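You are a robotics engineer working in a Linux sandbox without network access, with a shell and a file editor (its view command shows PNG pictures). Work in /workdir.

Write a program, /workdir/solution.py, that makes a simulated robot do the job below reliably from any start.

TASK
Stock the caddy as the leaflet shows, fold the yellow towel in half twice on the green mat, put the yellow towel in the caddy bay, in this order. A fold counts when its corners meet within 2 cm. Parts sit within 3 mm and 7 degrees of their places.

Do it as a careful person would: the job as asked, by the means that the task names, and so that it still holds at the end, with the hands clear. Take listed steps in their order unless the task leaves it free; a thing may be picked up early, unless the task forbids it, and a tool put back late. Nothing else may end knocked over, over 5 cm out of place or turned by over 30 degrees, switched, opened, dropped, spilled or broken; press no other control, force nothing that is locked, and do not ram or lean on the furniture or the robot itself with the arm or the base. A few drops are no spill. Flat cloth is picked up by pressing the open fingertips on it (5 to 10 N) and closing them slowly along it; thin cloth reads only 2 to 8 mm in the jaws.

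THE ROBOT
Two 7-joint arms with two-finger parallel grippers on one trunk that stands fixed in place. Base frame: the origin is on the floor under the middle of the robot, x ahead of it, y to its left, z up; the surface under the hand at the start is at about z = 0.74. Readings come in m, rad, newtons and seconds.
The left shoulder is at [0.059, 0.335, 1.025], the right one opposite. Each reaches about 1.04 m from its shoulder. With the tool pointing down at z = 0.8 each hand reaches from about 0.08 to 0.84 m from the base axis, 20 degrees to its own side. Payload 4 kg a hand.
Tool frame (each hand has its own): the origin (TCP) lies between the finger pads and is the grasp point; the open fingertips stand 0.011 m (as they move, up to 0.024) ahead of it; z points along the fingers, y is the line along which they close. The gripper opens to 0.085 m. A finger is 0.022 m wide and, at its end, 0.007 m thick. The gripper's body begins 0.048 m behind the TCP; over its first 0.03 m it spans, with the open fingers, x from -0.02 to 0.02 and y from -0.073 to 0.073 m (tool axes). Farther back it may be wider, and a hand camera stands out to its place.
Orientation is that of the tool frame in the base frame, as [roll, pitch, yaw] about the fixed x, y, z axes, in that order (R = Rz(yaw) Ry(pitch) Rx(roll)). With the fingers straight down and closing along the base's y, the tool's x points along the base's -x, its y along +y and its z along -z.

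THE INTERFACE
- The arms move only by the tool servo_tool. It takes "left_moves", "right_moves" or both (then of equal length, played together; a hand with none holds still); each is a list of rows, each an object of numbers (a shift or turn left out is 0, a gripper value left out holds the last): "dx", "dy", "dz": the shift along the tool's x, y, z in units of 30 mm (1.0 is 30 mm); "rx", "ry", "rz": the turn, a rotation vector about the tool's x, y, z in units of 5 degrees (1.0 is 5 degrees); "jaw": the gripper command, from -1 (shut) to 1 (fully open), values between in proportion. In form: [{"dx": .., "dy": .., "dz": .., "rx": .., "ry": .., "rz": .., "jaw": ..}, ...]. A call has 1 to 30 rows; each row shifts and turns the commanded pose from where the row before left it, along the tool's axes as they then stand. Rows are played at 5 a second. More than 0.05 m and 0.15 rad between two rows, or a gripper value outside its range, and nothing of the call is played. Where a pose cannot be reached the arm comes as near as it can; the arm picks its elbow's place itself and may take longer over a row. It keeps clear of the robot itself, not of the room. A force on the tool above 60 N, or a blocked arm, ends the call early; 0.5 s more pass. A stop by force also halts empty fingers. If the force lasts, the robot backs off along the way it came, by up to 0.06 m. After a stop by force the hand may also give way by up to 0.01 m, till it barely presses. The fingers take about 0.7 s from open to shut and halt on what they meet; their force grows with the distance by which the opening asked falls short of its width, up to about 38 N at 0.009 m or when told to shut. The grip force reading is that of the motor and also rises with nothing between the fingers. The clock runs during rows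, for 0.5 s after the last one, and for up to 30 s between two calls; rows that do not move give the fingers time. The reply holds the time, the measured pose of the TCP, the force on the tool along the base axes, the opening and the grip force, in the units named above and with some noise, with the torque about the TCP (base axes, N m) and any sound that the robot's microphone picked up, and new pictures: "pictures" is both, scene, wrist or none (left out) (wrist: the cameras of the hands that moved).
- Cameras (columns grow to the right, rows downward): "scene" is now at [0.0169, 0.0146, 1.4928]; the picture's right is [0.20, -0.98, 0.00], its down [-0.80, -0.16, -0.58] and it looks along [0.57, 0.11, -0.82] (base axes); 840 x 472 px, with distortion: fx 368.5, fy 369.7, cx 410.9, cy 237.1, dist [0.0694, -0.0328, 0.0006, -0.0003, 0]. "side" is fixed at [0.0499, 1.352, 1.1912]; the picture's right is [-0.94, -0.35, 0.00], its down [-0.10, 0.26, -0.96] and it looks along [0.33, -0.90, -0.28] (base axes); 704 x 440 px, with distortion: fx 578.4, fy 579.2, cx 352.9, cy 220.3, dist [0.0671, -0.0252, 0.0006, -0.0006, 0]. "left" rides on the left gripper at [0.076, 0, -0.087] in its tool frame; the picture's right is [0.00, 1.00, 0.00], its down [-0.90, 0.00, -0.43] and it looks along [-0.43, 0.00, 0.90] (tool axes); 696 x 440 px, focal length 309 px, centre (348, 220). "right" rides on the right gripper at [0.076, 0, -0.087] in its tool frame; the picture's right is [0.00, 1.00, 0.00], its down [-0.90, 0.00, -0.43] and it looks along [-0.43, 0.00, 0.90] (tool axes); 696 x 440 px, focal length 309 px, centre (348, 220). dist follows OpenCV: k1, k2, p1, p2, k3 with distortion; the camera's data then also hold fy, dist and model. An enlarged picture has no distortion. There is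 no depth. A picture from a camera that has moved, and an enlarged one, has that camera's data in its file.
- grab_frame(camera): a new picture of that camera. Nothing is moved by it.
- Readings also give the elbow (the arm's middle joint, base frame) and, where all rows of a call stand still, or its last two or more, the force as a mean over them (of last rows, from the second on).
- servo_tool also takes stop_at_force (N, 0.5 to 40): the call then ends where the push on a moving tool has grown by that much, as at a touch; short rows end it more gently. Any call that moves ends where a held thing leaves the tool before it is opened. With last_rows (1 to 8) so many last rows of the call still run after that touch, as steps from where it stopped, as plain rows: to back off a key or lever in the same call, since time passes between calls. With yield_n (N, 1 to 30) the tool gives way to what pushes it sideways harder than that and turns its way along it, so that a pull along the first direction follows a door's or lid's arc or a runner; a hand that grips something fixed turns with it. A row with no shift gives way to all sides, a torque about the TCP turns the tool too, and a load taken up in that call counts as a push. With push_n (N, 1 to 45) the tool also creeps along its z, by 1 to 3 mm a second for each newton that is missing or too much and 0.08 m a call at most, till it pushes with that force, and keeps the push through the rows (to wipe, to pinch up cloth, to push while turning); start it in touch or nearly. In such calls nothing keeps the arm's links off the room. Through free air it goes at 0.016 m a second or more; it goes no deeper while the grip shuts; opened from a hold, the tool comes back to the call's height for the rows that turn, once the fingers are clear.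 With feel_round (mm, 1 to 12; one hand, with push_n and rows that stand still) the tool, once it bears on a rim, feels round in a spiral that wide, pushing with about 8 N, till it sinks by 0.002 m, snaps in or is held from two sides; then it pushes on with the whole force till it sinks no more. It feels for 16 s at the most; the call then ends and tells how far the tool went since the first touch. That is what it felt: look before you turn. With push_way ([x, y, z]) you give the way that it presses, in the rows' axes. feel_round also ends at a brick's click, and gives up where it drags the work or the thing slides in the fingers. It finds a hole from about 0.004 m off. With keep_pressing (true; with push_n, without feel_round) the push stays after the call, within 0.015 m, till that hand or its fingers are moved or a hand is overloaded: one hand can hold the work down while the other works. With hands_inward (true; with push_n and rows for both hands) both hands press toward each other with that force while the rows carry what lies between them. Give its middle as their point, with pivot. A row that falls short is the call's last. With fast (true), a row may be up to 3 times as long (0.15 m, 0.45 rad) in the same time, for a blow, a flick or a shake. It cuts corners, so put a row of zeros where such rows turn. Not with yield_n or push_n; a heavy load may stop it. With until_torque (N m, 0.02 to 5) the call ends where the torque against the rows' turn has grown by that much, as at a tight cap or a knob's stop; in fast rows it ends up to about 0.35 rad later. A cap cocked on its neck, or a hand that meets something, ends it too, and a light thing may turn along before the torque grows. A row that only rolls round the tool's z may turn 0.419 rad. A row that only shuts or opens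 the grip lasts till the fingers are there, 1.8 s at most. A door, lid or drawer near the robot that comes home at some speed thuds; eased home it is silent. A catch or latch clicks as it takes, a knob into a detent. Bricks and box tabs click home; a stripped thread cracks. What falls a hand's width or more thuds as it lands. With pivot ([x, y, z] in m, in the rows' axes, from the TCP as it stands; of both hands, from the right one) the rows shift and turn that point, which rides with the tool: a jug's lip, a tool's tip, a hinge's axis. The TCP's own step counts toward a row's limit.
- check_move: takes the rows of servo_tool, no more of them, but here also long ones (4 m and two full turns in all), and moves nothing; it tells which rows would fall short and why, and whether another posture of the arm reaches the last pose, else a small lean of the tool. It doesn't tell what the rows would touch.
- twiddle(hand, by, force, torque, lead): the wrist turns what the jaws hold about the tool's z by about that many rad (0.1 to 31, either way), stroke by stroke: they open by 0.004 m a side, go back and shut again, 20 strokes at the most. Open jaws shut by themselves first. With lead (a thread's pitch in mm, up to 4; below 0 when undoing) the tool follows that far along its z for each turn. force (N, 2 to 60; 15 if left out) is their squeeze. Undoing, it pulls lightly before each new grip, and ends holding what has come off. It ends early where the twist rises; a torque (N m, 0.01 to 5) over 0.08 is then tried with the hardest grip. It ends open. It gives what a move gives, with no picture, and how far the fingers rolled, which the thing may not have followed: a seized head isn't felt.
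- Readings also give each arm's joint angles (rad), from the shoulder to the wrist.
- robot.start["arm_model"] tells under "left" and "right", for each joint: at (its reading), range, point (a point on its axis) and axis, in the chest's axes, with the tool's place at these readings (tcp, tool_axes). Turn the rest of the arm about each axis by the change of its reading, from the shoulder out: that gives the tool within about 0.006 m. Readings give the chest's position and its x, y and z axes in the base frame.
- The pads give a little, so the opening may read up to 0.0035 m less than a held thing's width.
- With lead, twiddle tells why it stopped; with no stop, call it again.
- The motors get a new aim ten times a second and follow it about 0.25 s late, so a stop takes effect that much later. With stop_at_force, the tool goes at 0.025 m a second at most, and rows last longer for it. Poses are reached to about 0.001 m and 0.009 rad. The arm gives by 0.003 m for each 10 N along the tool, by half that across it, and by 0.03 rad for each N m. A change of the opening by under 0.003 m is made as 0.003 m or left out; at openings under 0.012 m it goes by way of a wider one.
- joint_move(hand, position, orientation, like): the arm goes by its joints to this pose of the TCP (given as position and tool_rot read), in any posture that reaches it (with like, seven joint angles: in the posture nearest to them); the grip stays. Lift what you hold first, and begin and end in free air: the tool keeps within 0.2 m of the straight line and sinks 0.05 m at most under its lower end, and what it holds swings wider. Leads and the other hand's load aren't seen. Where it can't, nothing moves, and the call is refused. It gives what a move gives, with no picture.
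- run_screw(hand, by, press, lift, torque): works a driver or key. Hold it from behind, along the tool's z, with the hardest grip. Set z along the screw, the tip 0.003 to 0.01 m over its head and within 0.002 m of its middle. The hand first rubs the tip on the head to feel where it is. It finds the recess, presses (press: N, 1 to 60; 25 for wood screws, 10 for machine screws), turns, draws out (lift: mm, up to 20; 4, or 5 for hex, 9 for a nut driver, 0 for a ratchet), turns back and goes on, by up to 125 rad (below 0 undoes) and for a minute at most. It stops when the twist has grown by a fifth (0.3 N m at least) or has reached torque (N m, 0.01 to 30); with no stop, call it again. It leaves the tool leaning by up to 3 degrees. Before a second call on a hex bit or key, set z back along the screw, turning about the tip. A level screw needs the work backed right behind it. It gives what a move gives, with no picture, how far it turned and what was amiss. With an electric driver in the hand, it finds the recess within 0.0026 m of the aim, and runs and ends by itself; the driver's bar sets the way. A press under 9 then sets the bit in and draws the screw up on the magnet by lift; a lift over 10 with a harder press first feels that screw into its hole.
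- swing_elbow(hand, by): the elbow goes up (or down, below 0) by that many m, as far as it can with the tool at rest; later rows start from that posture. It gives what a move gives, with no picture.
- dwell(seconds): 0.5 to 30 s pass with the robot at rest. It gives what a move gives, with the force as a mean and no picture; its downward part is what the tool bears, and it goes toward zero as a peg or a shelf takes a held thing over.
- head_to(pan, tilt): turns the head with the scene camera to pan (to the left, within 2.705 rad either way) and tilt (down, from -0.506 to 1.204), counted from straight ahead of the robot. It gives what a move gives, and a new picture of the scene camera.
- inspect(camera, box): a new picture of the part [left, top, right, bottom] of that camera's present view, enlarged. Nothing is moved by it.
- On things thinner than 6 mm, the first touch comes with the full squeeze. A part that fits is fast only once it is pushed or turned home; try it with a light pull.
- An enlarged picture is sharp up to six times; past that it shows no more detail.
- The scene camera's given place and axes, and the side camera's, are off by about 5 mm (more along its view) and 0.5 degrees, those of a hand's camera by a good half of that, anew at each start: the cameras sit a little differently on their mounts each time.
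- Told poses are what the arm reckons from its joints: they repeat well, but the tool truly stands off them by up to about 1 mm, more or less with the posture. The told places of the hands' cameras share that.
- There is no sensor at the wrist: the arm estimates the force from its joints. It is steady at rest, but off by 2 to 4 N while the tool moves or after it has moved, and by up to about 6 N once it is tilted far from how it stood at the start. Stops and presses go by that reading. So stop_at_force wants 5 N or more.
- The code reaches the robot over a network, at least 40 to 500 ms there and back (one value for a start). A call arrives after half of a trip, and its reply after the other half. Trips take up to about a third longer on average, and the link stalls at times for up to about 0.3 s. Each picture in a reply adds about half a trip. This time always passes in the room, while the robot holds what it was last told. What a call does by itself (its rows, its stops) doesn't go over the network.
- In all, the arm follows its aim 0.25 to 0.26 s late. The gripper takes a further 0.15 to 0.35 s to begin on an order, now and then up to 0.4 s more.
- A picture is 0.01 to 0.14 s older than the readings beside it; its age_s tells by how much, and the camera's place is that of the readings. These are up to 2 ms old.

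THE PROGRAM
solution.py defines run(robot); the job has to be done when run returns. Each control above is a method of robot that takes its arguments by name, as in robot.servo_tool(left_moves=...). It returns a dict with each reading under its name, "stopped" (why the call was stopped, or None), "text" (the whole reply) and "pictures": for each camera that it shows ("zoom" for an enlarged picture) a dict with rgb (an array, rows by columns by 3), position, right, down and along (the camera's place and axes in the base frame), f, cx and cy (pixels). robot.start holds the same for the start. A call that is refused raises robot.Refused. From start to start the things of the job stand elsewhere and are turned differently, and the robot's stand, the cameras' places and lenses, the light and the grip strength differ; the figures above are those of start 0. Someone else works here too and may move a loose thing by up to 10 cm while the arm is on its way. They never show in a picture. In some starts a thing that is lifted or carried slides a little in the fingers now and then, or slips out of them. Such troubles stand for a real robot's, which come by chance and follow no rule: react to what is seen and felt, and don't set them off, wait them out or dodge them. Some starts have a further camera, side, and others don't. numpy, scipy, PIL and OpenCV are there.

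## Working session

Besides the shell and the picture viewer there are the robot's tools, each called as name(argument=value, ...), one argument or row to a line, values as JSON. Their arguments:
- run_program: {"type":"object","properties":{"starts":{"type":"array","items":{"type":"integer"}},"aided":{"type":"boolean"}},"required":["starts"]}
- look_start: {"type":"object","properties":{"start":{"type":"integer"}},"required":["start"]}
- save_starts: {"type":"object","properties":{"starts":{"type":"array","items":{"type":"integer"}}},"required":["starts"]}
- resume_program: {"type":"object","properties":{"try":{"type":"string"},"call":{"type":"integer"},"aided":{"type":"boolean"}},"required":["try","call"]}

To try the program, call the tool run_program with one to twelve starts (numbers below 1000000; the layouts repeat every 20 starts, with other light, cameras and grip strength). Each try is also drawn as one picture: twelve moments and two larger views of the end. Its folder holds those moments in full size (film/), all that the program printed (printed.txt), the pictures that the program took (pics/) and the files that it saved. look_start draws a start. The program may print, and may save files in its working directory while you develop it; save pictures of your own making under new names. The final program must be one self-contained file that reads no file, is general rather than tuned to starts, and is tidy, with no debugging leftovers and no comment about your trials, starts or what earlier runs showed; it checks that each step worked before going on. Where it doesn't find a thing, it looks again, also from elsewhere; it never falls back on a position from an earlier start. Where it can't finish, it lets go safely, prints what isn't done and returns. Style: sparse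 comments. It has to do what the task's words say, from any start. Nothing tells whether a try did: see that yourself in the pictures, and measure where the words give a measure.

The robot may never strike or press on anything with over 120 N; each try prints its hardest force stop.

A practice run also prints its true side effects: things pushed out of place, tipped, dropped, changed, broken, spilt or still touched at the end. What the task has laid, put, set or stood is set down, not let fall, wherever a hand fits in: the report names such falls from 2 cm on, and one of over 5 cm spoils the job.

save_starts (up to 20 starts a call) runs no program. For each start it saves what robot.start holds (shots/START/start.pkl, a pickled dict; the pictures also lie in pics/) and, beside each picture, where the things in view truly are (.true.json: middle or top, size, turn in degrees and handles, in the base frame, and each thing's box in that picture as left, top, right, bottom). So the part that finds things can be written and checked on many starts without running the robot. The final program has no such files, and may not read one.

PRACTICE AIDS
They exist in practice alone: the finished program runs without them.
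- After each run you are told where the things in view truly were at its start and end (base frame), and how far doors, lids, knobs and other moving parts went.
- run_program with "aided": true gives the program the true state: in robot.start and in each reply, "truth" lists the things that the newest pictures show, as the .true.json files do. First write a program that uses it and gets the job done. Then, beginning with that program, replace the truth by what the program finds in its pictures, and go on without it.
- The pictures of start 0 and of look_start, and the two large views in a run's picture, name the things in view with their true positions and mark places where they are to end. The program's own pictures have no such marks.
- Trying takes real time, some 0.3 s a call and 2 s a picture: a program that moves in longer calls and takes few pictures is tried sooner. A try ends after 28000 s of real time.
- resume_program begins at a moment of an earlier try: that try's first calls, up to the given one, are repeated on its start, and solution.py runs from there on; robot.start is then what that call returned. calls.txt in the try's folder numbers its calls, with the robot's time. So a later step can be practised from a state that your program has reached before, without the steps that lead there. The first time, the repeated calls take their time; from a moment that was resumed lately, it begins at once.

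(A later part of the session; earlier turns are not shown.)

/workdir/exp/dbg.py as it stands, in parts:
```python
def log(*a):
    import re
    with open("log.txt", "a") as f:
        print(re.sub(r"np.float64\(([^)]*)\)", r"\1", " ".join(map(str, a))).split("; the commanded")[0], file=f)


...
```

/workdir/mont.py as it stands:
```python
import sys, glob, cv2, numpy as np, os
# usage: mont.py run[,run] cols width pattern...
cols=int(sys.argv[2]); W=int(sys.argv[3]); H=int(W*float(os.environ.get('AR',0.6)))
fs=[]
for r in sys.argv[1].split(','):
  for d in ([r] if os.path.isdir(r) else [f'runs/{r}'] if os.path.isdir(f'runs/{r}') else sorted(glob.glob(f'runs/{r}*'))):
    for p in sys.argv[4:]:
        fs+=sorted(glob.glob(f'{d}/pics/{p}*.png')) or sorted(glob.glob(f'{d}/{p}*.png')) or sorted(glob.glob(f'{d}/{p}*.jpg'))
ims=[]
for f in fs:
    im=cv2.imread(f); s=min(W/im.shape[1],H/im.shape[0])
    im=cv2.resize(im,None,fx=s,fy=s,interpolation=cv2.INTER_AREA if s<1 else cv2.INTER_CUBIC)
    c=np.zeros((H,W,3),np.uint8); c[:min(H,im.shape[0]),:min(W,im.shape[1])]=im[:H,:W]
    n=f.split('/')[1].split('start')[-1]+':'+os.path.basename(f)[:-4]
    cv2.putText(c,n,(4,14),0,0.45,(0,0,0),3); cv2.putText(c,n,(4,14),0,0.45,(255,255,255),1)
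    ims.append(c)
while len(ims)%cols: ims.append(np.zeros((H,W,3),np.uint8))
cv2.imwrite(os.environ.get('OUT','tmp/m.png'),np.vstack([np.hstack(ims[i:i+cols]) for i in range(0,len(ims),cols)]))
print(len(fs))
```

run_program(
  starts=[0,1,2,3,4,5,6,7,8,9,10,11],
  aided=true,
)

```text
start 0: the program ran to its end; ended at 599 s after 213 calls; force stops 0; side effects: none; picture: runs/060_start0/film.png
truly, at the start (base frame, m): mix oil bottle middle [0.643, -0.261, 0.789], turned -168.0 degrees; mix oil bottle middle [0.756, -0.239, 0.789], turned 22.0 degrees; fuel stabilizer bottle middle [0.402, -0.228, 0.796], turned 96.0 degrees; grease jar middle [0.553, -0.246, 0.769], turned -61.0 degrees; plug socket middle [0.409, -0.165, 0.771], turned -177.0 degrees; long spark plug middle [0.46, -0.182, 0.787], turned 0.0 degrees; long spark plug middle [0.46, -0.23, 0.787], turned 0.0 degrees; tire gauge middle [0.46, -0.278, 0.808], turned 0.0 degrees; yellow towel middle [0.635, 0.331, 0.764], its own corners [[0.618, 0.339, 0.743], [0.616, 0.234, 0.75], [0.602, 0.24, 0.759], [0.692, 0.39, 0.743]], 24% lying open; green mat top [0.6, 0.335, 0.742], turned -90.0 degrees; caddy bay top [0.519, -0.01, 0.744], turned -90.0 degrees; tractor caddy middle [0.575, -0.01, 0.757], turned -90.0 degrees
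truly, at the end (base frame, m): mix oil bottle middle [0.643, -0.261, 0.789], turned -168.0 degrees; mix oil bottle middle [0.756, -0.239, 0.789], turned 22.0 degrees; fuel stabilizer bottle middle [0.402, -0.228, 0.796], turned 96.0 degrees; grease jar middle [0.553, -0.246, 0.769], turned -61.0 degrees; plug socket middle [0.409, -0.165, 0.771], turned -177.0 degrees; long spark plug middle [0.46, -0.182, 0.787], turned 0.0 degrees; long spark plug middle [0.46, -0.23, 0.787], turned 0.0 degrees; tire gauge middle [0.46, -0.278, 0.808], turned 0.0 degrees; yellow towel middle [0.618, 0.298, 0.749], its own corners [[0.506, 0.162, 0.758], [0.711, 0.161, 0.747], [0.766, 0.447, 0.743], [0.493, 0.441, 0.743]], 77% lying open; green mat top [0.6, 0.335, 0.742], turned -90.0 degrees; caddy bay top [0.519, -0.01, 0.744], turned -90.0 degrees; tractor caddy middle [0.575, -0.01, 0.757], turned -90.0 degrees; leaflet middle [0.94, -0.102, 0.873], turned -86.0 degrees

start 1: the program ran to its end; ended at 497 s after 209 calls; force stops 0; side effects: none; picture: runs/060_start1/film.png
truly, at the start (base frame, m): mix oil bottle middle [0.461, -0.372, 0.789], turned 104.0 degrees; mix oil bottle middle [0.66, -0.434, 0.789], turned -148.0 degrees; fuel stabilizer bottle middle [0.813, -0.373, 0.796], turned 88.0 degrees; grease jar middle [0.526, -0.448, 0.769], turned 173.0 degrees; plug socket middle [0.464, -0.263, 0.771], turned 51.0 degrees; long spark plug middle [0.51, -0.282, 0.787], turned 0.0 degrees; long spark plug middle [0.51, -0.33, 0.787], turned 0.0 degrees; tire gauge middle [0.51, -0.378, 0.808], turned 0.0 degrees; yellow towel middle [0.638, 0.208, 0.764], its own corners [[0.62, 0.221, 0.743], [0.601, 0.114, 0.764], [0.568, 0.138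, 0.773], [0.711, 0.263, 0.743]], 24% lying open; green mat top [0.65, 0.235, 0.742], turned -90.0 degrees; caddy bay top [0.569, -0.11, 0.744], turned -90.0 degrees; tractor caddy middle [0.625, -0.11, 0.757], turned -90.0 degrees
truly, at the end (base frame, m): mix oil bottle middle [0.461, -0.372, 0.789], turned 104.0 degrees; mix oil bottle middle [0.66, -0.434, 0.789], turned -148.0 degrees; fuel stabilizer bottle middle [0.813, -0.373, 0.796], turned 88.0 degrees; grease jar middle [0.526, -0.448, 0.769], turned 173.0 degrees; plug socket middle [0.464, -0.263, 0.771], turned 51.0 degrees; long spark plug middle [0.51, -0.282, 0.787], turned 0.0 degrees; long spark plug middle [0.51, -0.33, 0.787], turned 0.0 degrees; tire gauge middle [0.51, -0.378, 0.808], turned 0.0 degrees; yellow towel middle [0.592, 0.199, 0.747], its own corners [[0.454, 0.329, 0.743], [0.724, 0.342, 0.745], [0.715, 0.216, 0.753], [0.472, 0.147, 0.745]], 63% lying open; green mat top [0.65, 0.235, 0.742], turned -90.0 degrees; caddy bay top [0.569, -0.11, 0.744], turned -90.0 degrees; tractor caddy middle [0.625, -0.11, 0.757], turned -90.0 degrees; leaflet middle [0.983, -0.154, 0.873], turned -97.0 degrees

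start 2: the program ran to its end; ended at 512 s after 207 calls; force stops 0; side effects: none; picture: runs/060_start2/film.png
truly, at the start (base frame, m): mix oil bottle middle [0.653, -0.395, 0.789], turned 4.0 degrees; mix oil bottle middle [0.807, -0.191, 0.789], turned 58.0 degrees; fuel stabilizer bottle middle [0.624, -0.325, 0.796], turned 168.0 degrees; grease jar middle [0.693, -0.293, 0.769], turned 135.0 degrees; plug socket middle [0.507, -0.323, 0.771], turned -20.0 degrees; long spark plug middle [0.46, -0.282, 0.787], turned 0.0 degrees; long spark plug middle [0.46, -0.33, 0.787], turned 0.0 degrees; tire gauge middle [0.46, -0.378, 0.808], turned 0.0 degrees; yellow towel middle [0.576, 0.245, 0.768], its own corners [[0.554, 0.264, 0.743], [0.529, 0.163, 0.757], [0.51, 0.177, 0.762], [0.645, 0.297, 0.743]], 19% lying open; caddy bay top [0.519, -0.11, 0.744], turned -90.0 degrees; tractor caddy middle [0.575, -0.11, 0.757], turned -90.0 degrees
truly, at the end (base frame, m): mix oil bottle middle [0.653, -0.395, 0.789], turned 4.0 degrees; mix oil bottle middle [0.807, -0.191, 0.789], turned 58.0 degrees; fuel stabilizer bottle middle [0.624, -0.325, 0.796], turned 168.0 degrees; grease jar middle [0.693, -0.293, 0.769], turned 135.0 degrees; plug socket middle [0.507, -0.323, 0.771], turned -20.0 degrees; long spark plug middle [0.46, -0.282, 0.787], turned 0.0 degrees; long spark plug middle [0.46, -0.33, 0.787], turned 0.0 degrees; tire gauge middle [0.46, -0.378, 0.808], turned 0.0 degrees; yellow towel middle [0.623, 0.197, 0.747], its own corners [[0.485, 0.033, 0.743], [0.727, 0.047, 0.743], [0.762, 0.351, 0.743], [0.494, 0.354, 0.743]], 81% lying open; green mat top [0.6, 0.235, 0.742], turned -90.0 degrees; caddy bay top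 [0.519, -0.11, 0.744], turned -90.0 degrees; tractor caddy middle [0.575, -0.11, 0.757], turned -90.0 degrees; leaflet middle [0.95, -0.163, 0.873], turned -88.0 degrees

start 3: the program ran to its end; ended at 487 s after 200 calls; force stops 0; side effects: none; picture: runs/060_start3/film.png
truly, at the start (base frame, m): mix oil bottle middle [0.481, -0.371, 0.789], turned 1.0 degrees; mix oil bottle middle [0.593, -0.341, 0.789], turned -35.0 degrees; fuel stabilizer bottle middle [0.368, -0.379, 0.796], turned -148.0 degrees; grease jar middle [0.669, -0.241, 0.769], turned -125.0 degrees; plug socket middle [0.524, -0.264, 0.771], turned 54.0 degrees; long spark plug middle [0.36, -0.232, 0.787], turned 0.0 degrees; long spark plug middle [0.36, -0.28, 0.787], turned 0.0 degrees; tire gauge middle [0.36, -0.328, 0.808], turned 0.0 degrees; yellow towel middle [0.514, 0.246, 0.762], its own corners [[0.49, 0.266, 0.743], [0.498, 0.161, 0.782], [0.457, 0.155, 0.785], [0.597, 0.281, 0.743]], 25% lying open; green mat top [0.5, 0.285, 0.742], turned -90.0 degrees; caddy bay top [0.419, -0.06, 0.744], turned -90.0 degrees; tractor caddy middle [0.475, -0.06, 0.757], turned -90.0 degrees
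truly, at the end (base frame, m): mix oil bottle middle [0.481, -0.371, 0.789], turned 1.0 degrees; mix oil bottle middle [0.593, -0.341, 0.789], turned -35.0 degrees; fuel stabilizer bottle middle [0.368, -0.379, 0.796], turned -148.0 degrees; grease jar middle [0.669, -0.241, 0.769], turned -125.0 degrees; plug socket middle [0.524, -0.264, 0.771], turned 54.0 degrees; long spark plug middle [0.36, -0.232, 0.787], turned 0.0 degrees; long spark plug middle [0.36, -0.28, 0.787], turned 0.0 degrees; tire gauge middle [0.36, -0.328, 0.808], turned 0.0 degrees; yellow towel middle [0.494, 0.255, 0.746], its own corners [[0.608, 0.117, 0.743], [0.62, 0.394, 0.748], [0.343, 0.404, 0.743], [0.353, 0.112, 0.757]], 82% lying open; green mat top [0.5, 0.285, 0.742], turned -90.0 degrees; caddy bay top [0.419, -0.06, 0.744], turned -90.0 degrees; tractor caddy middle [0.475, -0.06, 0.757], turned -90.0 degrees; leaflet middle [0.847, -0.141, 0.873], turned -88.0 degrees

start 4: the program ran to its end; ended at 495 s after 205 calls; force stops 0; side effects: none; picture: runs/060_start4/film.png
truly, at the start (base frame, m): mix oil bottle middle [0.617, -0.389, 0.789], turned 90.0 degrees; mix oil bottle middle [0.659, -0.239, 0.789], turned -87.0 degrees; fuel stabilizer bottle middle [0.513, -0.258, 0.796], turned -172.0 degrees; grease jar middle [0.514, -0.319, 0.769], turned -75.0 degrees; plug socket middle [0.605, -0.235, 0.771], turned 163.0 degrees; long spark plug middle [0.41, -0.232, 0.787], turned 0.0 degrees; long spark plug middle [0.41, -0.28, 0.787], turned 0.0 degrees; tire gauge middle [0.41, -0.328, 0.808], turned 0.0 degrees; yellow towel middle [0.576, 0.344, 0.768], its own corners [[0.552, 0.361, 0.743], [0.539, 0.26, 0.747], [0.533, 0.268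, 0.769], [0.636, 0.412, 0.743]], 20% lying open; green mat top [0.55, 0.285, 0.742], turned -90.0 degrees; caddy bay top [0.469, -0.06, 0.744], turned -90.0 degrees; tractor caddy middle [0.525, -0.06, 0.757], turned -90.0 degrees; leaflet middle [0.866, -0.181, 0.873], turned -94.0 degrees
truly, at the end (base frame, m): mix oil bottle middle [0.617, -0.389, 0.789], turned 90.0 degrees; mix oil bottle middle [0.659, -0.239, 0.789], turned -87.0 degrees; fuel stabilizer bottle middle [0.513, -0.258, 0.796], turned -172.0 degrees; grease jar middle [0.514, -0.319, 0.769], turned -75.0 degrees; plug socket middle [0.605, -0.235, 0.771], turned 163.0 degrees; long spark plug middle [0.41, -0.232, 0.787], turned 0.0 degrees; long spark plug middle [0.41, -0.28, 0.787], turned 0.0 degrees; tire gauge middle [0.41, -0.328, 0.808], turned 0.0 degrees; yellow towel middle [0.491, 0.267, 0.747], its own corners [[0.627, 0.103, 0.745], [0.354, 0.116, 0.746], [0.378, 0.416, 0.744], [0.624, 0.424, 0.749]], 81% lying open; green mat top [0.55, 0.285, 0.742], turned -90.0 degrees; caddy bay top [0.469, -0.06, 0.744], turned -90.0 degrees; tractor caddy middle [0.525, -0.06, 0.757], turned -90.0 degrees; leaflet middle [0.866, -0.181, 0.873], turned -94.0 degrees

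start 5: the program ran to its end; ended at 420 s after 177 calls; force stops 0; side effects: none; picture: runs/060_start5/film.png
truly, at the start (base frame, m): mix oil bottle middle [0.64, -0.379, 0.789], turned -80.0 degrees; mix oil bottle middle [0.653, -0.511, 0.789], turned 44.0 degrees; fuel stabilizer bottle middle [0.559, -0.399, 0.796], turned 6.0 degrees; grease jar middle [0.352, -0.54, 0.769], turned -150.0 degrees; plug socket middle [0.421, -0.457, 0.771], turned 124.0 degrees; long spark plug middle [0.36, -0.382, 0.787], turned 0.0 degrees; long spark plug middle [0.36, -0.43, 0.787], turned 0.0 degrees; tire gauge middle [0.36, -0.478, 0.808], turned 0.0 degrees; yellow towel middle [0.468, 0.172, 0.764], its own corners [[0.45, 0.198, 0.743], [0.419, 0.077, 0.778], [0.403, 0.109, 0.769], [0.565, 0.206, 0.743]], 26% lying open; green mat top [0.5, 0.135, 0.742], turned -90.0 degrees; caddy bay top [0.419, -0.21, 0.744], turned -90.0 degrees; tractor caddy middle [0.475, -0.21, 0.757], turned -90.0 degrees
truly, at the end (base frame, m): mix oil bottle middle [0.64, -0.379, 0.789], turned -80.0 degrees; mix oil bottle middle [0.653, -0.511, 0.789], turned 44.0 degrees; fuel stabilizer bottle middle [0.559, -0.399, 0.796], turned 6.0 degrees; grease jar middle [0.352, -0.54, 0.769], turned -150.0 degrees; plug socket middle [0.421, -0.457, 0.771], turned 124.0 degrees; long spark plug middle [0.36, -0.382, 0.787], turned 0.0 degrees; long spark plug middle [0.36, -0.43, 0.787], turned 0.0 degrees; tire gauge middle [0.36, -0.478, 0.808], turned 0.0 degrees; yellow towel middle [0.434, 0.112, 0.747], its own corners [[0.568, 0.251, 0.743], [0.297, 0.26, 0.743], [0.292, -0.042, 0.743], [0.572, -0.047, 0.751]], 87% lying open; green mat top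 [0.5, 0.135, 0.742], turned -90.0 degrees; caddy bay top [0.419, -0.21, 0.744], turned -90.0 degrees; tractor caddy middle [0.475, -0.21, 0.757], turned -90.0 degrees; leaflet middle [0.844, -0.212, 0.873], turned -91.0 degrees

start 6: the program ran to its end; ended at 510 s after 197 calls; force stops 0; side effects: none; picture: runs/060_start6/film.png
truly, at the start (base frame, m): mix oil bottle middle [0.484, -0.225, 0.789], turned 4.0 degrees; mix oil bottle middle [0.43, -0.312, 0.789], turned -73.0 degrees; fuel stabilizer bottle middle [0.51, -0.312, 0.796], turned -76.0 degrees; grease jar middle [0.656, -0.226, 0.769], turned 61.0 degrees; plug socket middle [0.626, -0.304, 0.771], turned 137.0 degrees; long spark plug middle [0.36, -0.232, 0.787], turned 0.0 degrees; long spark plug middle [0.36, -0.28, 0.787], turned 0.0 degrees; tire gauge middle [0.36, -0.328, 0.808], turned 0.0 degrees; yellow towel middle [0.538, 0.258, 0.764], its own corners [[0.508, 0.277, 0.743], [0.517, 0.155, 0.777], [0.472, 0.218, 0.779], [0.624, 0.315, 0.743]], 24% lying open; green mat top [0.5, 0.285, 0.742], turned -90.0 degrees; caddy bay top [0.419, -0.06, 0.744], turned -90.0 degrees; tractor caddy middle [0.475, -0.06, 0.757], turned -90.0 degrees
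truly, at the end (base frame, m): mix oil bottle middle [0.484, -0.225, 0.789], turned 4.0 degrees; mix oil bottle middle [0.43, -0.312, 0.789], turned -73.0 degrees; fuel stabilizer bottle middle [0.51, -0.312, 0.796], turned -76.0 degrees; grease jar middle [0.656, -0.226, 0.769], turned 61.0 degrees; plug socket middle [0.626, -0.304, 0.771], turned 137.0 degrees; long spark plug middle [0.36, -0.232, 0.787], turned 0.0 degrees; long spark plug middle [0.36, -0.28, 0.787], turned 0.0 degrees; tire gauge middle [0.36, -0.328, 0.808], turned 0.0 degrees; yellow towel middle [0.443, 0.26, 0.745], its own corners [[0.599, 0.113, 0.749], [0.594, 0.409, 0.749], [0.288, 0.401, 0.743], [0.287, 0.123, 0.743]], 90% lying open; green mat top [0.5, 0.285, 0.742], turned -90.0 degrees; caddy bay top [0.419, -0.06, 0.744], turned -90.0 degrees; tractor caddy middle [0.475, -0.06, 0.757], turned -90.0 degrees; leaflet middle [0.829, -0.175, 0.873], turned -82.0 degrees

start 7: the program ran to its end; ended at 526 s after 210 calls; force stops 0; side effects: none; picture: runs/060_start7/film.png
truly, at the start (base frame, m): mix oil bottle middle [0.442, -0.335, 0.789], turned -63.0 degrees; mix oil bottle middle [0.577, -0.186, 0.789], turned -117.0 degrees; fuel stabilizer bottle middle [0.526, -0.339, 0.796], turned -91.0 degrees; grease jar middle [0.51, -0.231, 0.769], turned -170.0 degrees; plug socket middle [0.308, -0.17, 0.771], turned 0.0 degrees; long spark plug middle [0.36, -0.182, 0.787], turned 0.0 degrees; long spark plug middle [0.36, -0.23, 0.787], turned 0.0 degrees; tire gauge middle [0.36, -0.278, 0.808], turned 0.0 degrees; yellow towel middle [0.529, 0.277, 0.76], its own corners [[0.533, 0.291, 0.743], [0.453, 0.226, 0.746], [0.455, 0.21, 0.757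], [0.662, 0.313, 0.744]], 28% lying open; green mat top [0.5, 0.335, 0.742], turned -90.0 degrees; caddy bay top [0.419, -0.01, 0.744], turned -90.0 degrees; tractor caddy middle [0.475, -0.01, 0.757], turned -90.0 degrees; leaflet middle [0.828, -0.079, 0.873], turned -98.0 degrees
truly, at the end (base frame, m): mix oil bottle middle [0.442, -0.335, 0.789], turned -63.0 degrees; mix oil bottle middle [0.577, -0.186, 0.789], turned -117.0 degrees; fuel stabilizer bottle middle [0.526, -0.339, 0.796], turned -91.0 degrees; grease jar middle [0.51, -0.231, 0.769], turned -170.0 degrees; plug socket middle [0.308, -0.17, 0.771], turned 0.0 degrees; long spark plug middle [0.36, -0.182, 0.787], turned 0.0 degrees; long spark plug middle [0.36, -0.23, 0.787], turned 0.0 degrees; tire gauge middle [0.36, -0.278, 0.808], turned 0.0 degrees; yellow towel middle [0.463, 0.257, 0.757], its own corners [[0.421, 0.282, 0.743], [0.416, 0.234, 0.743], [0.6, 0.22, 0.743], [0.597, 0.21, 0.754]], 34% lying open; green mat top [0.5, 0.335, 0.742], turned -90.0 degrees; caddy bay top [0.419, -0.01, 0.744], turned -90.0 degrees; tractor caddy middle [0.475, -0.01, 0.757], turned -90.0 degrees; leaflet middle [0.828, -0.079, 0.873], turned -98.0 degrees

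start 8: the program ran to its end; ended at 499 s after 207 calls; force stops 0; side effects: none; picture: runs/060_start8/film.png
truly, at the start (base frame, m): mix oil bottle middle [0.571, -0.223, 0.789], turned -146.0 degrees; mix oil bottle middle [0.35, -0.217, 0.789], turned -45.0 degrees; fuel stabilizer bottle middle [0.486, -0.24, 0.796], turned 133.0 degrees; grease jar middle [0.667, -0.335, 0.769], turned 144.0 degrees; plug socket middle [0.485, -0.39, 0.771], turned 5.0 degrees; long spark plug middle [0.41, -0.232, 0.787], turned 0.0 degrees; long spark plug middle [0.41, -0.28, 0.787], turned 0.0 degrees; tire gauge middle [0.41, -0.328, 0.808], turned 0.0 degrees; yellow towel middle [0.613, 0.236, 0.763], its own corners [[0.589, 0.254, 0.743], [0.564, 0.139, 0.768], [0.552, 0.18, 0.773], [0.699, 0.285, 0.743]], 24% lying open; green mat top [0.55, 0.285, 0.742], turned -90.0 degrees; caddy bay top [0.469, -0.06, 0.744], turned -90.0 degrees; tractor caddy middle [0.525, -0.06, 0.757], turned -90.0 degrees
truly, at the end (base frame, m): mix oil bottle middle [0.571, -0.223, 0.789], turned -146.0 degrees; mix oil bottle middle [0.35, -0.217, 0.789], turned -45.0 degrees; fuel stabilizer bottle middle [0.486, -0.24, 0.796], turned 133.0 degrees; grease jar middle [0.667, -0.335, 0.769], turned 144.0 degrees; plug socket middle [0.485, -0.39, 0.771], turned 5.0 degrees; long spark plug middle [0.41, -0.232, 0.787], turned 0.0 degrees; long spark plug middle [0.41, -0.28, 0.787], turned 0.0 degrees; tire gauge middle [0.41, -0.328, 0.808], turned 0.0 degrees; yellow towel middle [0.593, 0.264, 0.746], its own corners [[0.496, 0.119, 0.743], [0.498, 0.413, 0.743], [0.536, 0.408, 0.745], [0.556, 0.12, 0.753]], 52% lying open; green mat top [0.55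, 0.285, 0.742], turned -90.0 degrees; caddy bay top [0.469, -0.06, 0.744], turned -90.0 degrees; tractor caddy middle [0.525, -0.06, 0.757], turned -90.0 degrees; leaflet middle [0.894, -0.124, 0.873], turned -91.0 degrees

start 9: the program ran to its end; ended at 520 s after 211 calls; force stops 0; side effects: none; picture: runs/060_start9/film.png
truly, at the start (base frame, m): mix oil bottle middle [0.531, -0.394, 0.789], turned 168.0 degrees; mix oil bottle middle [0.428, -0.384, 0.789], turned -172.0 degrees; fuel stabilizer bottle middle [0.61, -0.5, 0.796], turned 11.0 degrees; grease jar middle [0.677, -0.365, 0.769], turned -105.0 degrees; plug socket middle [0.35, -0.535, 0.771], turned -89.0 degrees; long spark plug middle [0.36, -0.382, 0.787], turned 0.0 degrees; long spark plug middle [0.36, -0.43, 0.787], turned 0.0 degrees; tire gauge middle [0.36, -0.478, 0.808], turned 0.0 degrees; yellow towel middle [0.54, 0.152, 0.762], its own corners [[0.523, 0.165, 0.743], [0.498, 0.055, 0.775], [0.495, 0.051, 0.782], [0.634, 0.211, 0.743]], 27% lying open; green mat top [0.5, 0.135, 0.742], turned -90.0 degrees; caddy bay top [0.419, -0.21, 0.744], turned -90.0 degrees; tractor caddy middle [0.475, -0.21, 0.757], turned -90.0 degrees
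truly, at the end (base frame, m): mix oil bottle middle [0.531, -0.394, 0.789], turned 168.0 degrees; mix oil bottle middle [0.428, -0.384, 0.789], turned -172.0 degrees; fuel stabilizer bottle middle [0.61, -0.5, 0.796], turned 11.0 degrees; grease jar middle [0.677, -0.365, 0.769], turned -105.0 degrees; plug socket middle [0.35, -0.535, 0.771], turned -89.0 degrees; long spark plug middle [0.36, -0.382, 0.787], turned 0.0 degrees; long spark plug middle [0.36, -0.43, 0.787], turned 0.0 degrees; tire gauge middle [0.36, -0.478, 0.808], turned 0.0 degrees; yellow towel middle [0.492, 0.129, 0.747], its own corners [[0.331, 0.237, 0.743], [0.354, -0.002, 0.743], [0.637, -0.009, 0.746], [0.639, 0.221, 0.75]], 74% lying open; green mat top [0.5, 0.135, 0.742], turned -90.0 degrees; caddy bay top [0.418, -0.212, 0.744], turned -90.0 degrees; tractor caddy middle [0.475, -0.211, 0.757], turned -90.0 degrees; leaflet middle [0.83, -0.299, 0.873], turned -93.0 degrees

start 10: the program ran to its end; ended at 531 s after 223 calls; force stops 0; side effects: none; picture: runs/060_start10/film.png
truly, at the start (base frame, m): mix oil bottle middle [0.46, -0.238, 0.789], turned -170.0 degrees; mix oil bottle middle [0.539, -0.357, 0.789], turned 48.0 degrees; fuel stabilizer bottle middle [0.474, -0.36, 0.796], turned -10.0 degrees; grease jar middle [0.371, -0.373, 0.769], turned 135.0 degrees; plug socket middle [0.271, -0.398, 0.771], turned -79.0 degrees; long spark plug middle [0.31, -0.232, 0.787], turned 0.0 degrees; long spark plug middle [0.31, -0.28, 0.787], turned 0.0 degrees; tire gauge middle [0.31, -0.328, 0.808], turned 0.0 degrees; yellow towel middle [0.5, 0.298, 0.766], its own corners [[0.487, 0.302, 0.743], [0.51, 0.2, 0.781], [0.452, 0.229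, 0.75], [0.556, 0.335, 0.743]], 20% lying open; green mat top [0.45, 0.285, 0.742], turned -90.0 degrees; caddy bay top [0.369, -0.06, 0.744], turned -90.0 degrees; tractor caddy middle [0.425, -0.06, 0.757], turned -90.0 degrees; leaflet middle [0.789, -0.165, 0.873], turned -93.0 degrees
truly, at the end (base frame, m): mix oil bottle middle [0.46, -0.238, 0.789], turned -170.0 degrees; mix oil bottle middle [0.539, -0.357, 0.789], turned 48.0 degrees; fuel stabilizer bottle middle [0.474, -0.36, 0.796], turned -10.0 degrees; grease jar middle [0.371, -0.373, 0.769], turned 135.0 degrees; plug socket middle [0.271, -0.398, 0.771], turned -79.0 degrees; long spark plug middle [0.31, -0.232, 0.787], turned 0.0 degrees; long spark plug middle [0.31, -0.28, 0.787], turned 0.0 degrees; tire gauge middle [0.31, -0.328, 0.808], turned 0.0 degrees; yellow towel middle [0.448, 0.314, 0.75], its own corners [[0.544, 0.162, 0.749], [0.298, 0.209, 0.743], [0.445, 0.347, 0.745], [0.58, 0.416, 0.743]], 65% lying open; green mat top [0.45, 0.285, 0.742], turned -90.0 degrees; caddy bay top [0.369, -0.06, 0.744], turned -90.0 degrees; tractor caddy middle [0.425, -0.06, 0.757], turned -90.0 degrees; leaflet middle [0.789, -0.165, 0.873], turned -93.0 degrees

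start 11: the program ran to its end; ended at 509 s after 216 calls; force stops 1, the hardest at 60 N; side effects: none; picture: runs/060_start11/film.png
truly, at the start (base frame, m): mix oil bottle middle [0.43, -0.413, 0.789], turned -91.0 degrees; mix oil bottle middle [0.627, -0.289, 0.789], turned 109.0 degrees; fuel stabilizer bottle middle [0.312, -0.324, 0.796], turned -90.0 degrees; grease jar middle [0.463, -0.35, 0.769], turned -178.0 degrees; plug socket middle [0.561, -0.346, 0.771], turned -46.0 degrees; long spark plug middle [0.36, -0.282, 0.787], turned 0.0 degrees; long spark plug middle [0.36, -0.33, 0.787], turned 0.0 degrees; tire gauge middle [0.36, -0.378, 0.808], turned 0.0 degrees; yellow towel middle [0.484, 0.249, 0.763], its own corners [[0.473, 0.273, 0.743], [0.4, 0.192, 0.754], [0.422, 0.182, 0.775], [0.602, 0.299, 0.743]], 26% lying open; green mat top [0.5, 0.235, 0.742], turned -90.0 degrees; caddy bay top [0.419, -0.11, 0.744], turned -90.0 degrees; leaflet middle [0.799, -0.227, 0.873], turned -92.0 degrees; tractor caddy middle [0.475, -0.11, 0.757], turned -90.0 degrees
truly, at the end (base frame, m): mix oil bottle middle [0.43, -0.413, 0.789], turned -91.0 degrees; mix oil bottle middle [0.627, -0.289, 0.789], turned 109.0 degrees; fuel stabilizer bottle middle [0.312, -0.324, 0.796], turned -90.0 degrees; grease jar middle [0.463, -0.35, 0.769], turned -178.0 degrees; plug socket middle [0.561, -0.346, 0.771], turned -46.0 degrees; long spark plug middle [0.36, -0.282, 0.787], turned 0.0 degrees; long spark plug middle [0.36, -0.33, 0.787], turned 0.0 degrees; tire gauge middle [0.36, -0.378, 0.808], turned 0.0 degrees; yellow towel middle [0.449, 0.207, 0.745], its own corners [[0.605, 0.056, 0.746], [0.609, 0.349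, 0.743], [0.295, 0.35, 0.746], [0.297, 0.075, 0.755]], 93% lying open; green mat top [0.5, 0.235, 0.742], turned -90.0 degrees; caddy bay top [0.419, -0.11, 0.744], turned -90.0 degrees; tractor caddy middle [0.475, -0.11, 0.757], turned -90.0 degrees; leaflet middle [0.799, -0.227, 0.873], turned -92.0 degrees
```

```bash
cd /workdir; cat > sm.sh <<'E'
#!/bin/bash
# sm.sh RUN : one line per round
for d in $(ls -d runs/$1_start* | sort -t t -k3 -n); do echo "## ${d##*start}"; grep -E "^===|pinched|LOST|UNFIN|NO TIP|NOT|gaps (rolled|fold2|bay)" $d/log.txt | sed -e 's/^=== \([0-9]*\) [0-9.]* folds \([0-9]\) area/@\1 f\2/; s/ [0-9.]* \[\[.*//; s/ *pinched / /; s/0\.00\([0-9]\)/\1./g; s/, /,/g; s/   gaps / /; s/box //; s/short //; s/stray //' | tr '\n' ' ' | sed 's/@/\n/g' | sed -e '/^$/d' | cut -c1-${2:-170}; done
E
chmod +x sm.sh; ./sm.sh 060; AR=1 python3 mont.py 060 13 150 it
```

```text
## 0
0 f0 0.26 [143,218] [49,29,14,2] 28  [2.3] 
1 f0 0.42 [173,356] [10,4,47,14] 20  [2.,2.] 
2 f0 0.68 [261,310] [1,6,25,5] 39  [2.9,2.] 
3 f0 0.83 [273,319] [0,5,9,11] 10  [2.,2.3] 
4 f0 0.84 [290,309] [5,4,3,17] 46  [2.,2.3] 
5 f0 0.75 [282,304] [2,4,13,10] 23  [2.,2.9] 
6 f0 0.79 [270,315] [1,6,2,3] 15  [2.3,2.9] 
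7 f0 0.78 [277,299] [9,10,7,1] 21  [3.2,2.] 
8 f0 0.83 [277,316] [3,1,28,11] 41  [2.3,3.2] 
9 f0 0.82 [274,326] [15,9,10,7] 32  [2.9,2.3] 
10 f0 0.80 [271,319] [9,2,5,17] 29  [2.9,3.2] UNFINISHED the towel is not folded 
## 1
0 f0 0.26 [151,219] [29,23,24,36] 27  [6.4] 
1 f0 0.27 [140,270] [6,22,40,11] 24  [7.2] 
2 f0 0.27 [141,278] [1,25,18,0] 23  [2.8,0.0] 
3 f0 0.28 [141,266] [8,9,18,30] 20  [6.8,6.4] 
4 f0 0.34 [205,250] [34,3,55,1] 24  [2.,2.] 
5 f0 0.58 [226,278] [5,4,7,0] 28  [2.8,2.8] 
6 f0 0.61 [246,270] [9,3,1,6] 23  [2.4,5.2] 
7 f0 0.61 [239,277] [6,2,12,0] 26  [2.8,2.8] 
8 f0 0.64 [233,281] [4,11,6,6] 10  [2.4,3.2] 
9 f0 0.63 [239,268] [1,7,2,12] 23  [2.4,2.4] 
10 f0 0.66 [246,280] [5,12,7,8] 19  [2.8,2.] UNFINISHED the towel is not folded 
## 2
0 f0 0.20 [144,197] [7,1,31,18] 26  [1.9] 
1 f0 0.44 [164,345] [1,14,64,37] 32  [2.9,2.4] 
2 f0 0.49 [250,314] [10,1,15,15] 19  [1.9,3.2] 
3 f0 0.85 [279,337] [7,13,20,2] 41  [2.4,2.4] 
4 f0 0.92 [282,333] [1,4,6,7] 20  [2.9,2.4] 
5 f0 0.92 [282,336] [4,4,5,16] 13  [2.4,2.4] 
6 f0 0.94 [288,334] [4,0,5,6] 25  [2.4,2.4] 
7 f0 0.89 [282,337] [5,7,7,0] 10  [2.4,1.9] 
8 f0 0.95 [288,333] [11,6,2,6] 18  [1.9,2.4] 
9 f0 0.91 [278,341] [7,7,2,5] 8  [2.4,1.9] 
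10 f0 0.93 [279,338] [2,1,7,10] 17  [2.4,2.4] UNFINISHED the towel is not folded 
## 3
0 f0 0.28 [185,193] [73,6,9,11] 29  [6.] 
1 f0 0.32 [172,257] [19,73,26,11] 33  [5.3] 
2 f0 0.30 [138,287] [12,28,62,9] 29  [2.9] 
3 f0 0.40 [141,419] [17,161,6,7] 62  [1.9,1.9] 
4 f0 0.54 [186,354] [0,10,21,96] 61  [1.9,1.9] 
5 f0 0.84 [294,299] [8,24,2,3] 18  [1.9,2.9] 
6 f0 0.91 [302,310] [1,1,5,17] 27  [1.9,1.9] 
7 f0 0.92 [297,318] [5,14,4,9] 25  [1.9,1.9] 
8 f0 0.93 [298,316] [6,7,1,4] 37  [2.9,2.4] 
9 f0 0.93 [298,322] [5,5,13,3] 20  [1.9,2.4] 
10 f0 0.88 [296,314] [3,9,11,12] 12  [2.9,1.9] UNFINISHED the towel is not folded 
## 4
0 f0 0.22 [129,195] [18,3,44,20] 19  [6.1] 
1 f0 0.31 [150,289] [7,76,31,24] 46  [3.7,3.1] 
2 f0 0.45 [256,277] [22,13,1,3] 23  [3.7,2.4] 
3 f0 0.64 [285,304] [13,18,16,15] 49  [2.4,2.] 
4 f0 0.77 [265,332] [6,4,4,9] 19  [2.7,2.4] 
5 f0 0.81 [272,323] [0,9,6,6] 27  [2.4,2.7] 
6 f0 0.90 [286,329] [8,6,3,5] 27  [0.0,2.4] 
7 f0 0.85 [275,338] [11,2,8,6] 33  [0.0105,2.4] 
8 f0 0.83 [265,331] [8,9,2,13] 37  [2.4,2.7] 
9 f0 0.81 [251,332] [3,2,2,6] 28  [2.7,2.] 
10 f0 0.85 [263,338] [7,7,6,2] 23  [2.7,2.4] UNFINISHED the towel is not folded 
## 5
0 f0 0.27 [148,224] [16,4,35,23] 22  [6.1] 
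1 f0 0.27 [134,275] [6,4,71,11] 41 NO TIP 
2 f0 0.27 [134,275] [6,5,71,11] 40  [6.1,3.2] 
3 f0 0.29 [117,290] [10,11,1,46] 29  [4.3,8.7] 
4 f0 0.50 [254,310] [0,19,13,1] 16  [2.9,2.3] 
5 f0 0.56 [225,402] [34,5,12,12] 17  [3.2,2.9] 
6 f0 0.53 [217,400] [2,17,18,13] 19  [2.,2.9] 
7 f0 0.88 [278,332] [23,1,14,2] 19 NO TIP 
8 f0 0.89 [280,331] [23,1,12,1] 19 NO TIP 
9 f0 0.89 [279,332] [24,2,11,1] 19  [3.2,2.3] 
10 f0 0.88 [263,328] [3,6,19,17] 13  [2.3,2.3] UNFINISHED the towel is not folded 
## 6
0 f0 0.25 [155,194] [20,10,15,14] 13  [2.8] 
1 f0 0.40 [173,300] [15,15,33,28] 25  [6.8,9.6] 
2 f0 0.32 [162,303] [1,0,4,41] 17 NO TIP 
3 f0 0.32 [162,303] [1,1,4,42] 17  [2.8,2.8] 
4 f0 0.56 [237,303] [4,14,6,6] 38  [7.6,2.4] 
5 f0 0.81 [298,299] [5,6,7,5] 36  [2.8,2.4] 
6 f0 0.89 [298,307] [2,6,5,3] 6  [2.4,3.2] 
7 f0 0.97 [301,317] [2,4,11,7] 9  [2.4,2.4] 
8 f0 0.94 [303,313] [4,4,11,7] 16  [2.4,2.8] 
9 f0 0.96 [302,316] [4,1,9,7] 25  [2.4,2.] 
10 f0 0.93 [303,312] [4,5,3,6] 25  [2.8,2.4] UNFINISHED the towel is not folded 
## 7
0 f0 0.30 [163,232] [44,32,15,11] 29  [0.5] 
1 f0 0.19 [136,171] [36,14,9,17] 22  [5.3,2.3] 
2 f0 0.37 [178,282] [13,20,23,2] 20  [3.9,3.7] 
3 f0 0.35 [164,294] [11,14,19,8] 29  [3.9,2.8] 
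4 f0 0.35 [157,321] [5,25,53,8] 43  [4.8,2.1] 
5 f0 0.51 [243,281] [5,5,53,65] 32  [2.3,2.1] 
6 f0 0.80 [270,333] [5,13,7,8] 22  [2.3,2.1] 
7 f0 0.86 [274,336] [34,1,4,8] 25  [3.2,0.0] 
8 f0 0.88 [290,329] [12,25,10,8] 19  [3.2,2.3] 
9 f0 0.86 [289,330] [6,33,7,7] 25  [2.8,0.5] 
10 f0 0.37 [140,337] [34,6,21,9] 20  [2.3,2.3] LOST False [0.0,2.3] UNFINISHED the towel is not folded 
## 8
0 f0 0.26 [144,232] [19,1,49,14] 25  [5.1] 
1 f0 0.33 [157,258] [13,20,40,26] 22  [4.8] 
2 f0 0.24 [120,279] [28,1,24,14] 25  [3.3,4.5] 
3 f0 0.43 [187,283] [11,10,3,31] 19  [3.9,3.3] 
4 f0 0.70 [287,291] [7,18,12,1] 32  [3.6,2.4] 
5 f0 0.79 [291,298] [6,4,3,4] 38  [0.0,2.4] 
6 f0 0.81 [292,300] [4,17,8,3] 36  [2.4,2.4] 
7 f0 0.91 [302,306] [5,12,0,4] 16  [2.4,2.4] 
8 f0 0.97 [299,321] [3,8,6,4] 12  [2.4,2.4]  rolled [((1,2),[-24,2,0]),((0,3),[-16,9,8])] 
9 f1 0.55 [179,304] [8,13,2,1] 9  [2.4,2.4] 
10 f1 0.49 [182,288] [42,26,2,0] 31  [2.7,3.3] UNFINISHED the towel is not folded 
## 9
0 f0 0.28 [149,240] [30,2,64,18] 27  [4.7] 
1 f0 0.32 [128,292] [28,25,18,13] 25  [8.8,2.3] 
2 f0 0.34 [145,297] [11,4,19,29] 19  [2.3,2.3] 
3 f0 0.37 [203,296] [1,30,1,13] 73  [3.1] 
4 f0 0.39 [139,424] [13,131,19,10] 56  [2.3,2.3] 
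5 f0 0.53 [212,376] [113,23,1,1] 52  [2.3,2.3] 
6 f0 0.46 [184,433] [98,3,10,52] 58  [3.6,3.1] 
7 f0 0.43 [185,409] [1,24,9,1] 20  [3.1,2.3] 
8 f0 0.38 [190,397] [42,5,0,66] 65  [3.9,2.1] 
9 f0 0.43 [215,371] [6,7,2,24] 31  [3.1] 
10 f0 0.41 [168,411] [6,4,112,35] 51  [2.9,3.1] UNFINISHED the towel is not folded 
## 10
0 f0 0.22 [140,209] [8,32,27,31] 24  [4.] 
1 f0 0.23 [133,248] [4,88,7,13] 28  [4.,3.2] 
2 f0 0.29 [140,287] [1,36,16,15] 23  [1.3,4.3] 
3 f0 0.29 [162,337] [3,69,29,17] 46  [2.3,6.5] 
4 f0 0.35 [202,330] [1,1,4,2] 36  [2.9,7.9] 
5 f0 0.43 [197,380] [20,18,1,2] 20  [2.9,3.2] 
6 f0 0.46 [273,299] [1,11,1,11] 30  [3.2,3.6] LOST False [3.2,0.0] 
7 f0 0.47 [169,326] [2,28,30,17] 24  [2.9,2.9] 
8 f0 0.42 [168,302] [3,15,15,14] 36  [2.3,2.3] 
9 f0 0.51 [159,334] [15,19,6,1] 17  [2.3,6.8] LOST False [2.3,0.0] 
10 f0 0.38 [166,326] [0,122,8,23] 49  [2.3,2.3] UNFINISHED the towel is not folded 
## 11
0 f0 0.27 [149,234] [20,24,26,57] 25  [6.1] 
1 f0 0.31 [141,303] [7,3,168,18] 38  [4.9,3.2] 
2 f0 0.53 [226,267] [1,22,1,7] 16  [2.9,2.] 
3 f0 0.61 [240,286] [1,9,0,11] 32  [6.4,2.9] LOST False [0.0,2.9] 
4 f0 0.37 [145,343] [4,9,23,94] 46  [1.7,2.3] 
5 f0 0.50 [267,273] [11,1,52,8] 22  [3.2,2.9] 
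6 f0 0.76 [287,291] [1,6,5,11] 26  [2.9,2.3] 
7 f0 0.94 [302,311] [0,9,4,20] 15  [2.,2.3] 
8 f0 0.96 [300,318] [5,11,2,9] 17  [2.9,2.9] 
9 f0 0.96 [303,321] [2,1,1,12] 24  [2.9,2.3] 
10 f0 0.97 [303,317] [4,9,2,9] 16  [2.9,2.9] UNFINISHED the towel is not folded 
144
```

```bash
cd /workdir && AR=1 python3 mont.py 060_start0,060_start2,060_start3,060_start6,060_start11 8 230 it03 it04 it05 it06 it07 it08 it09 it10
```

```text
40
```

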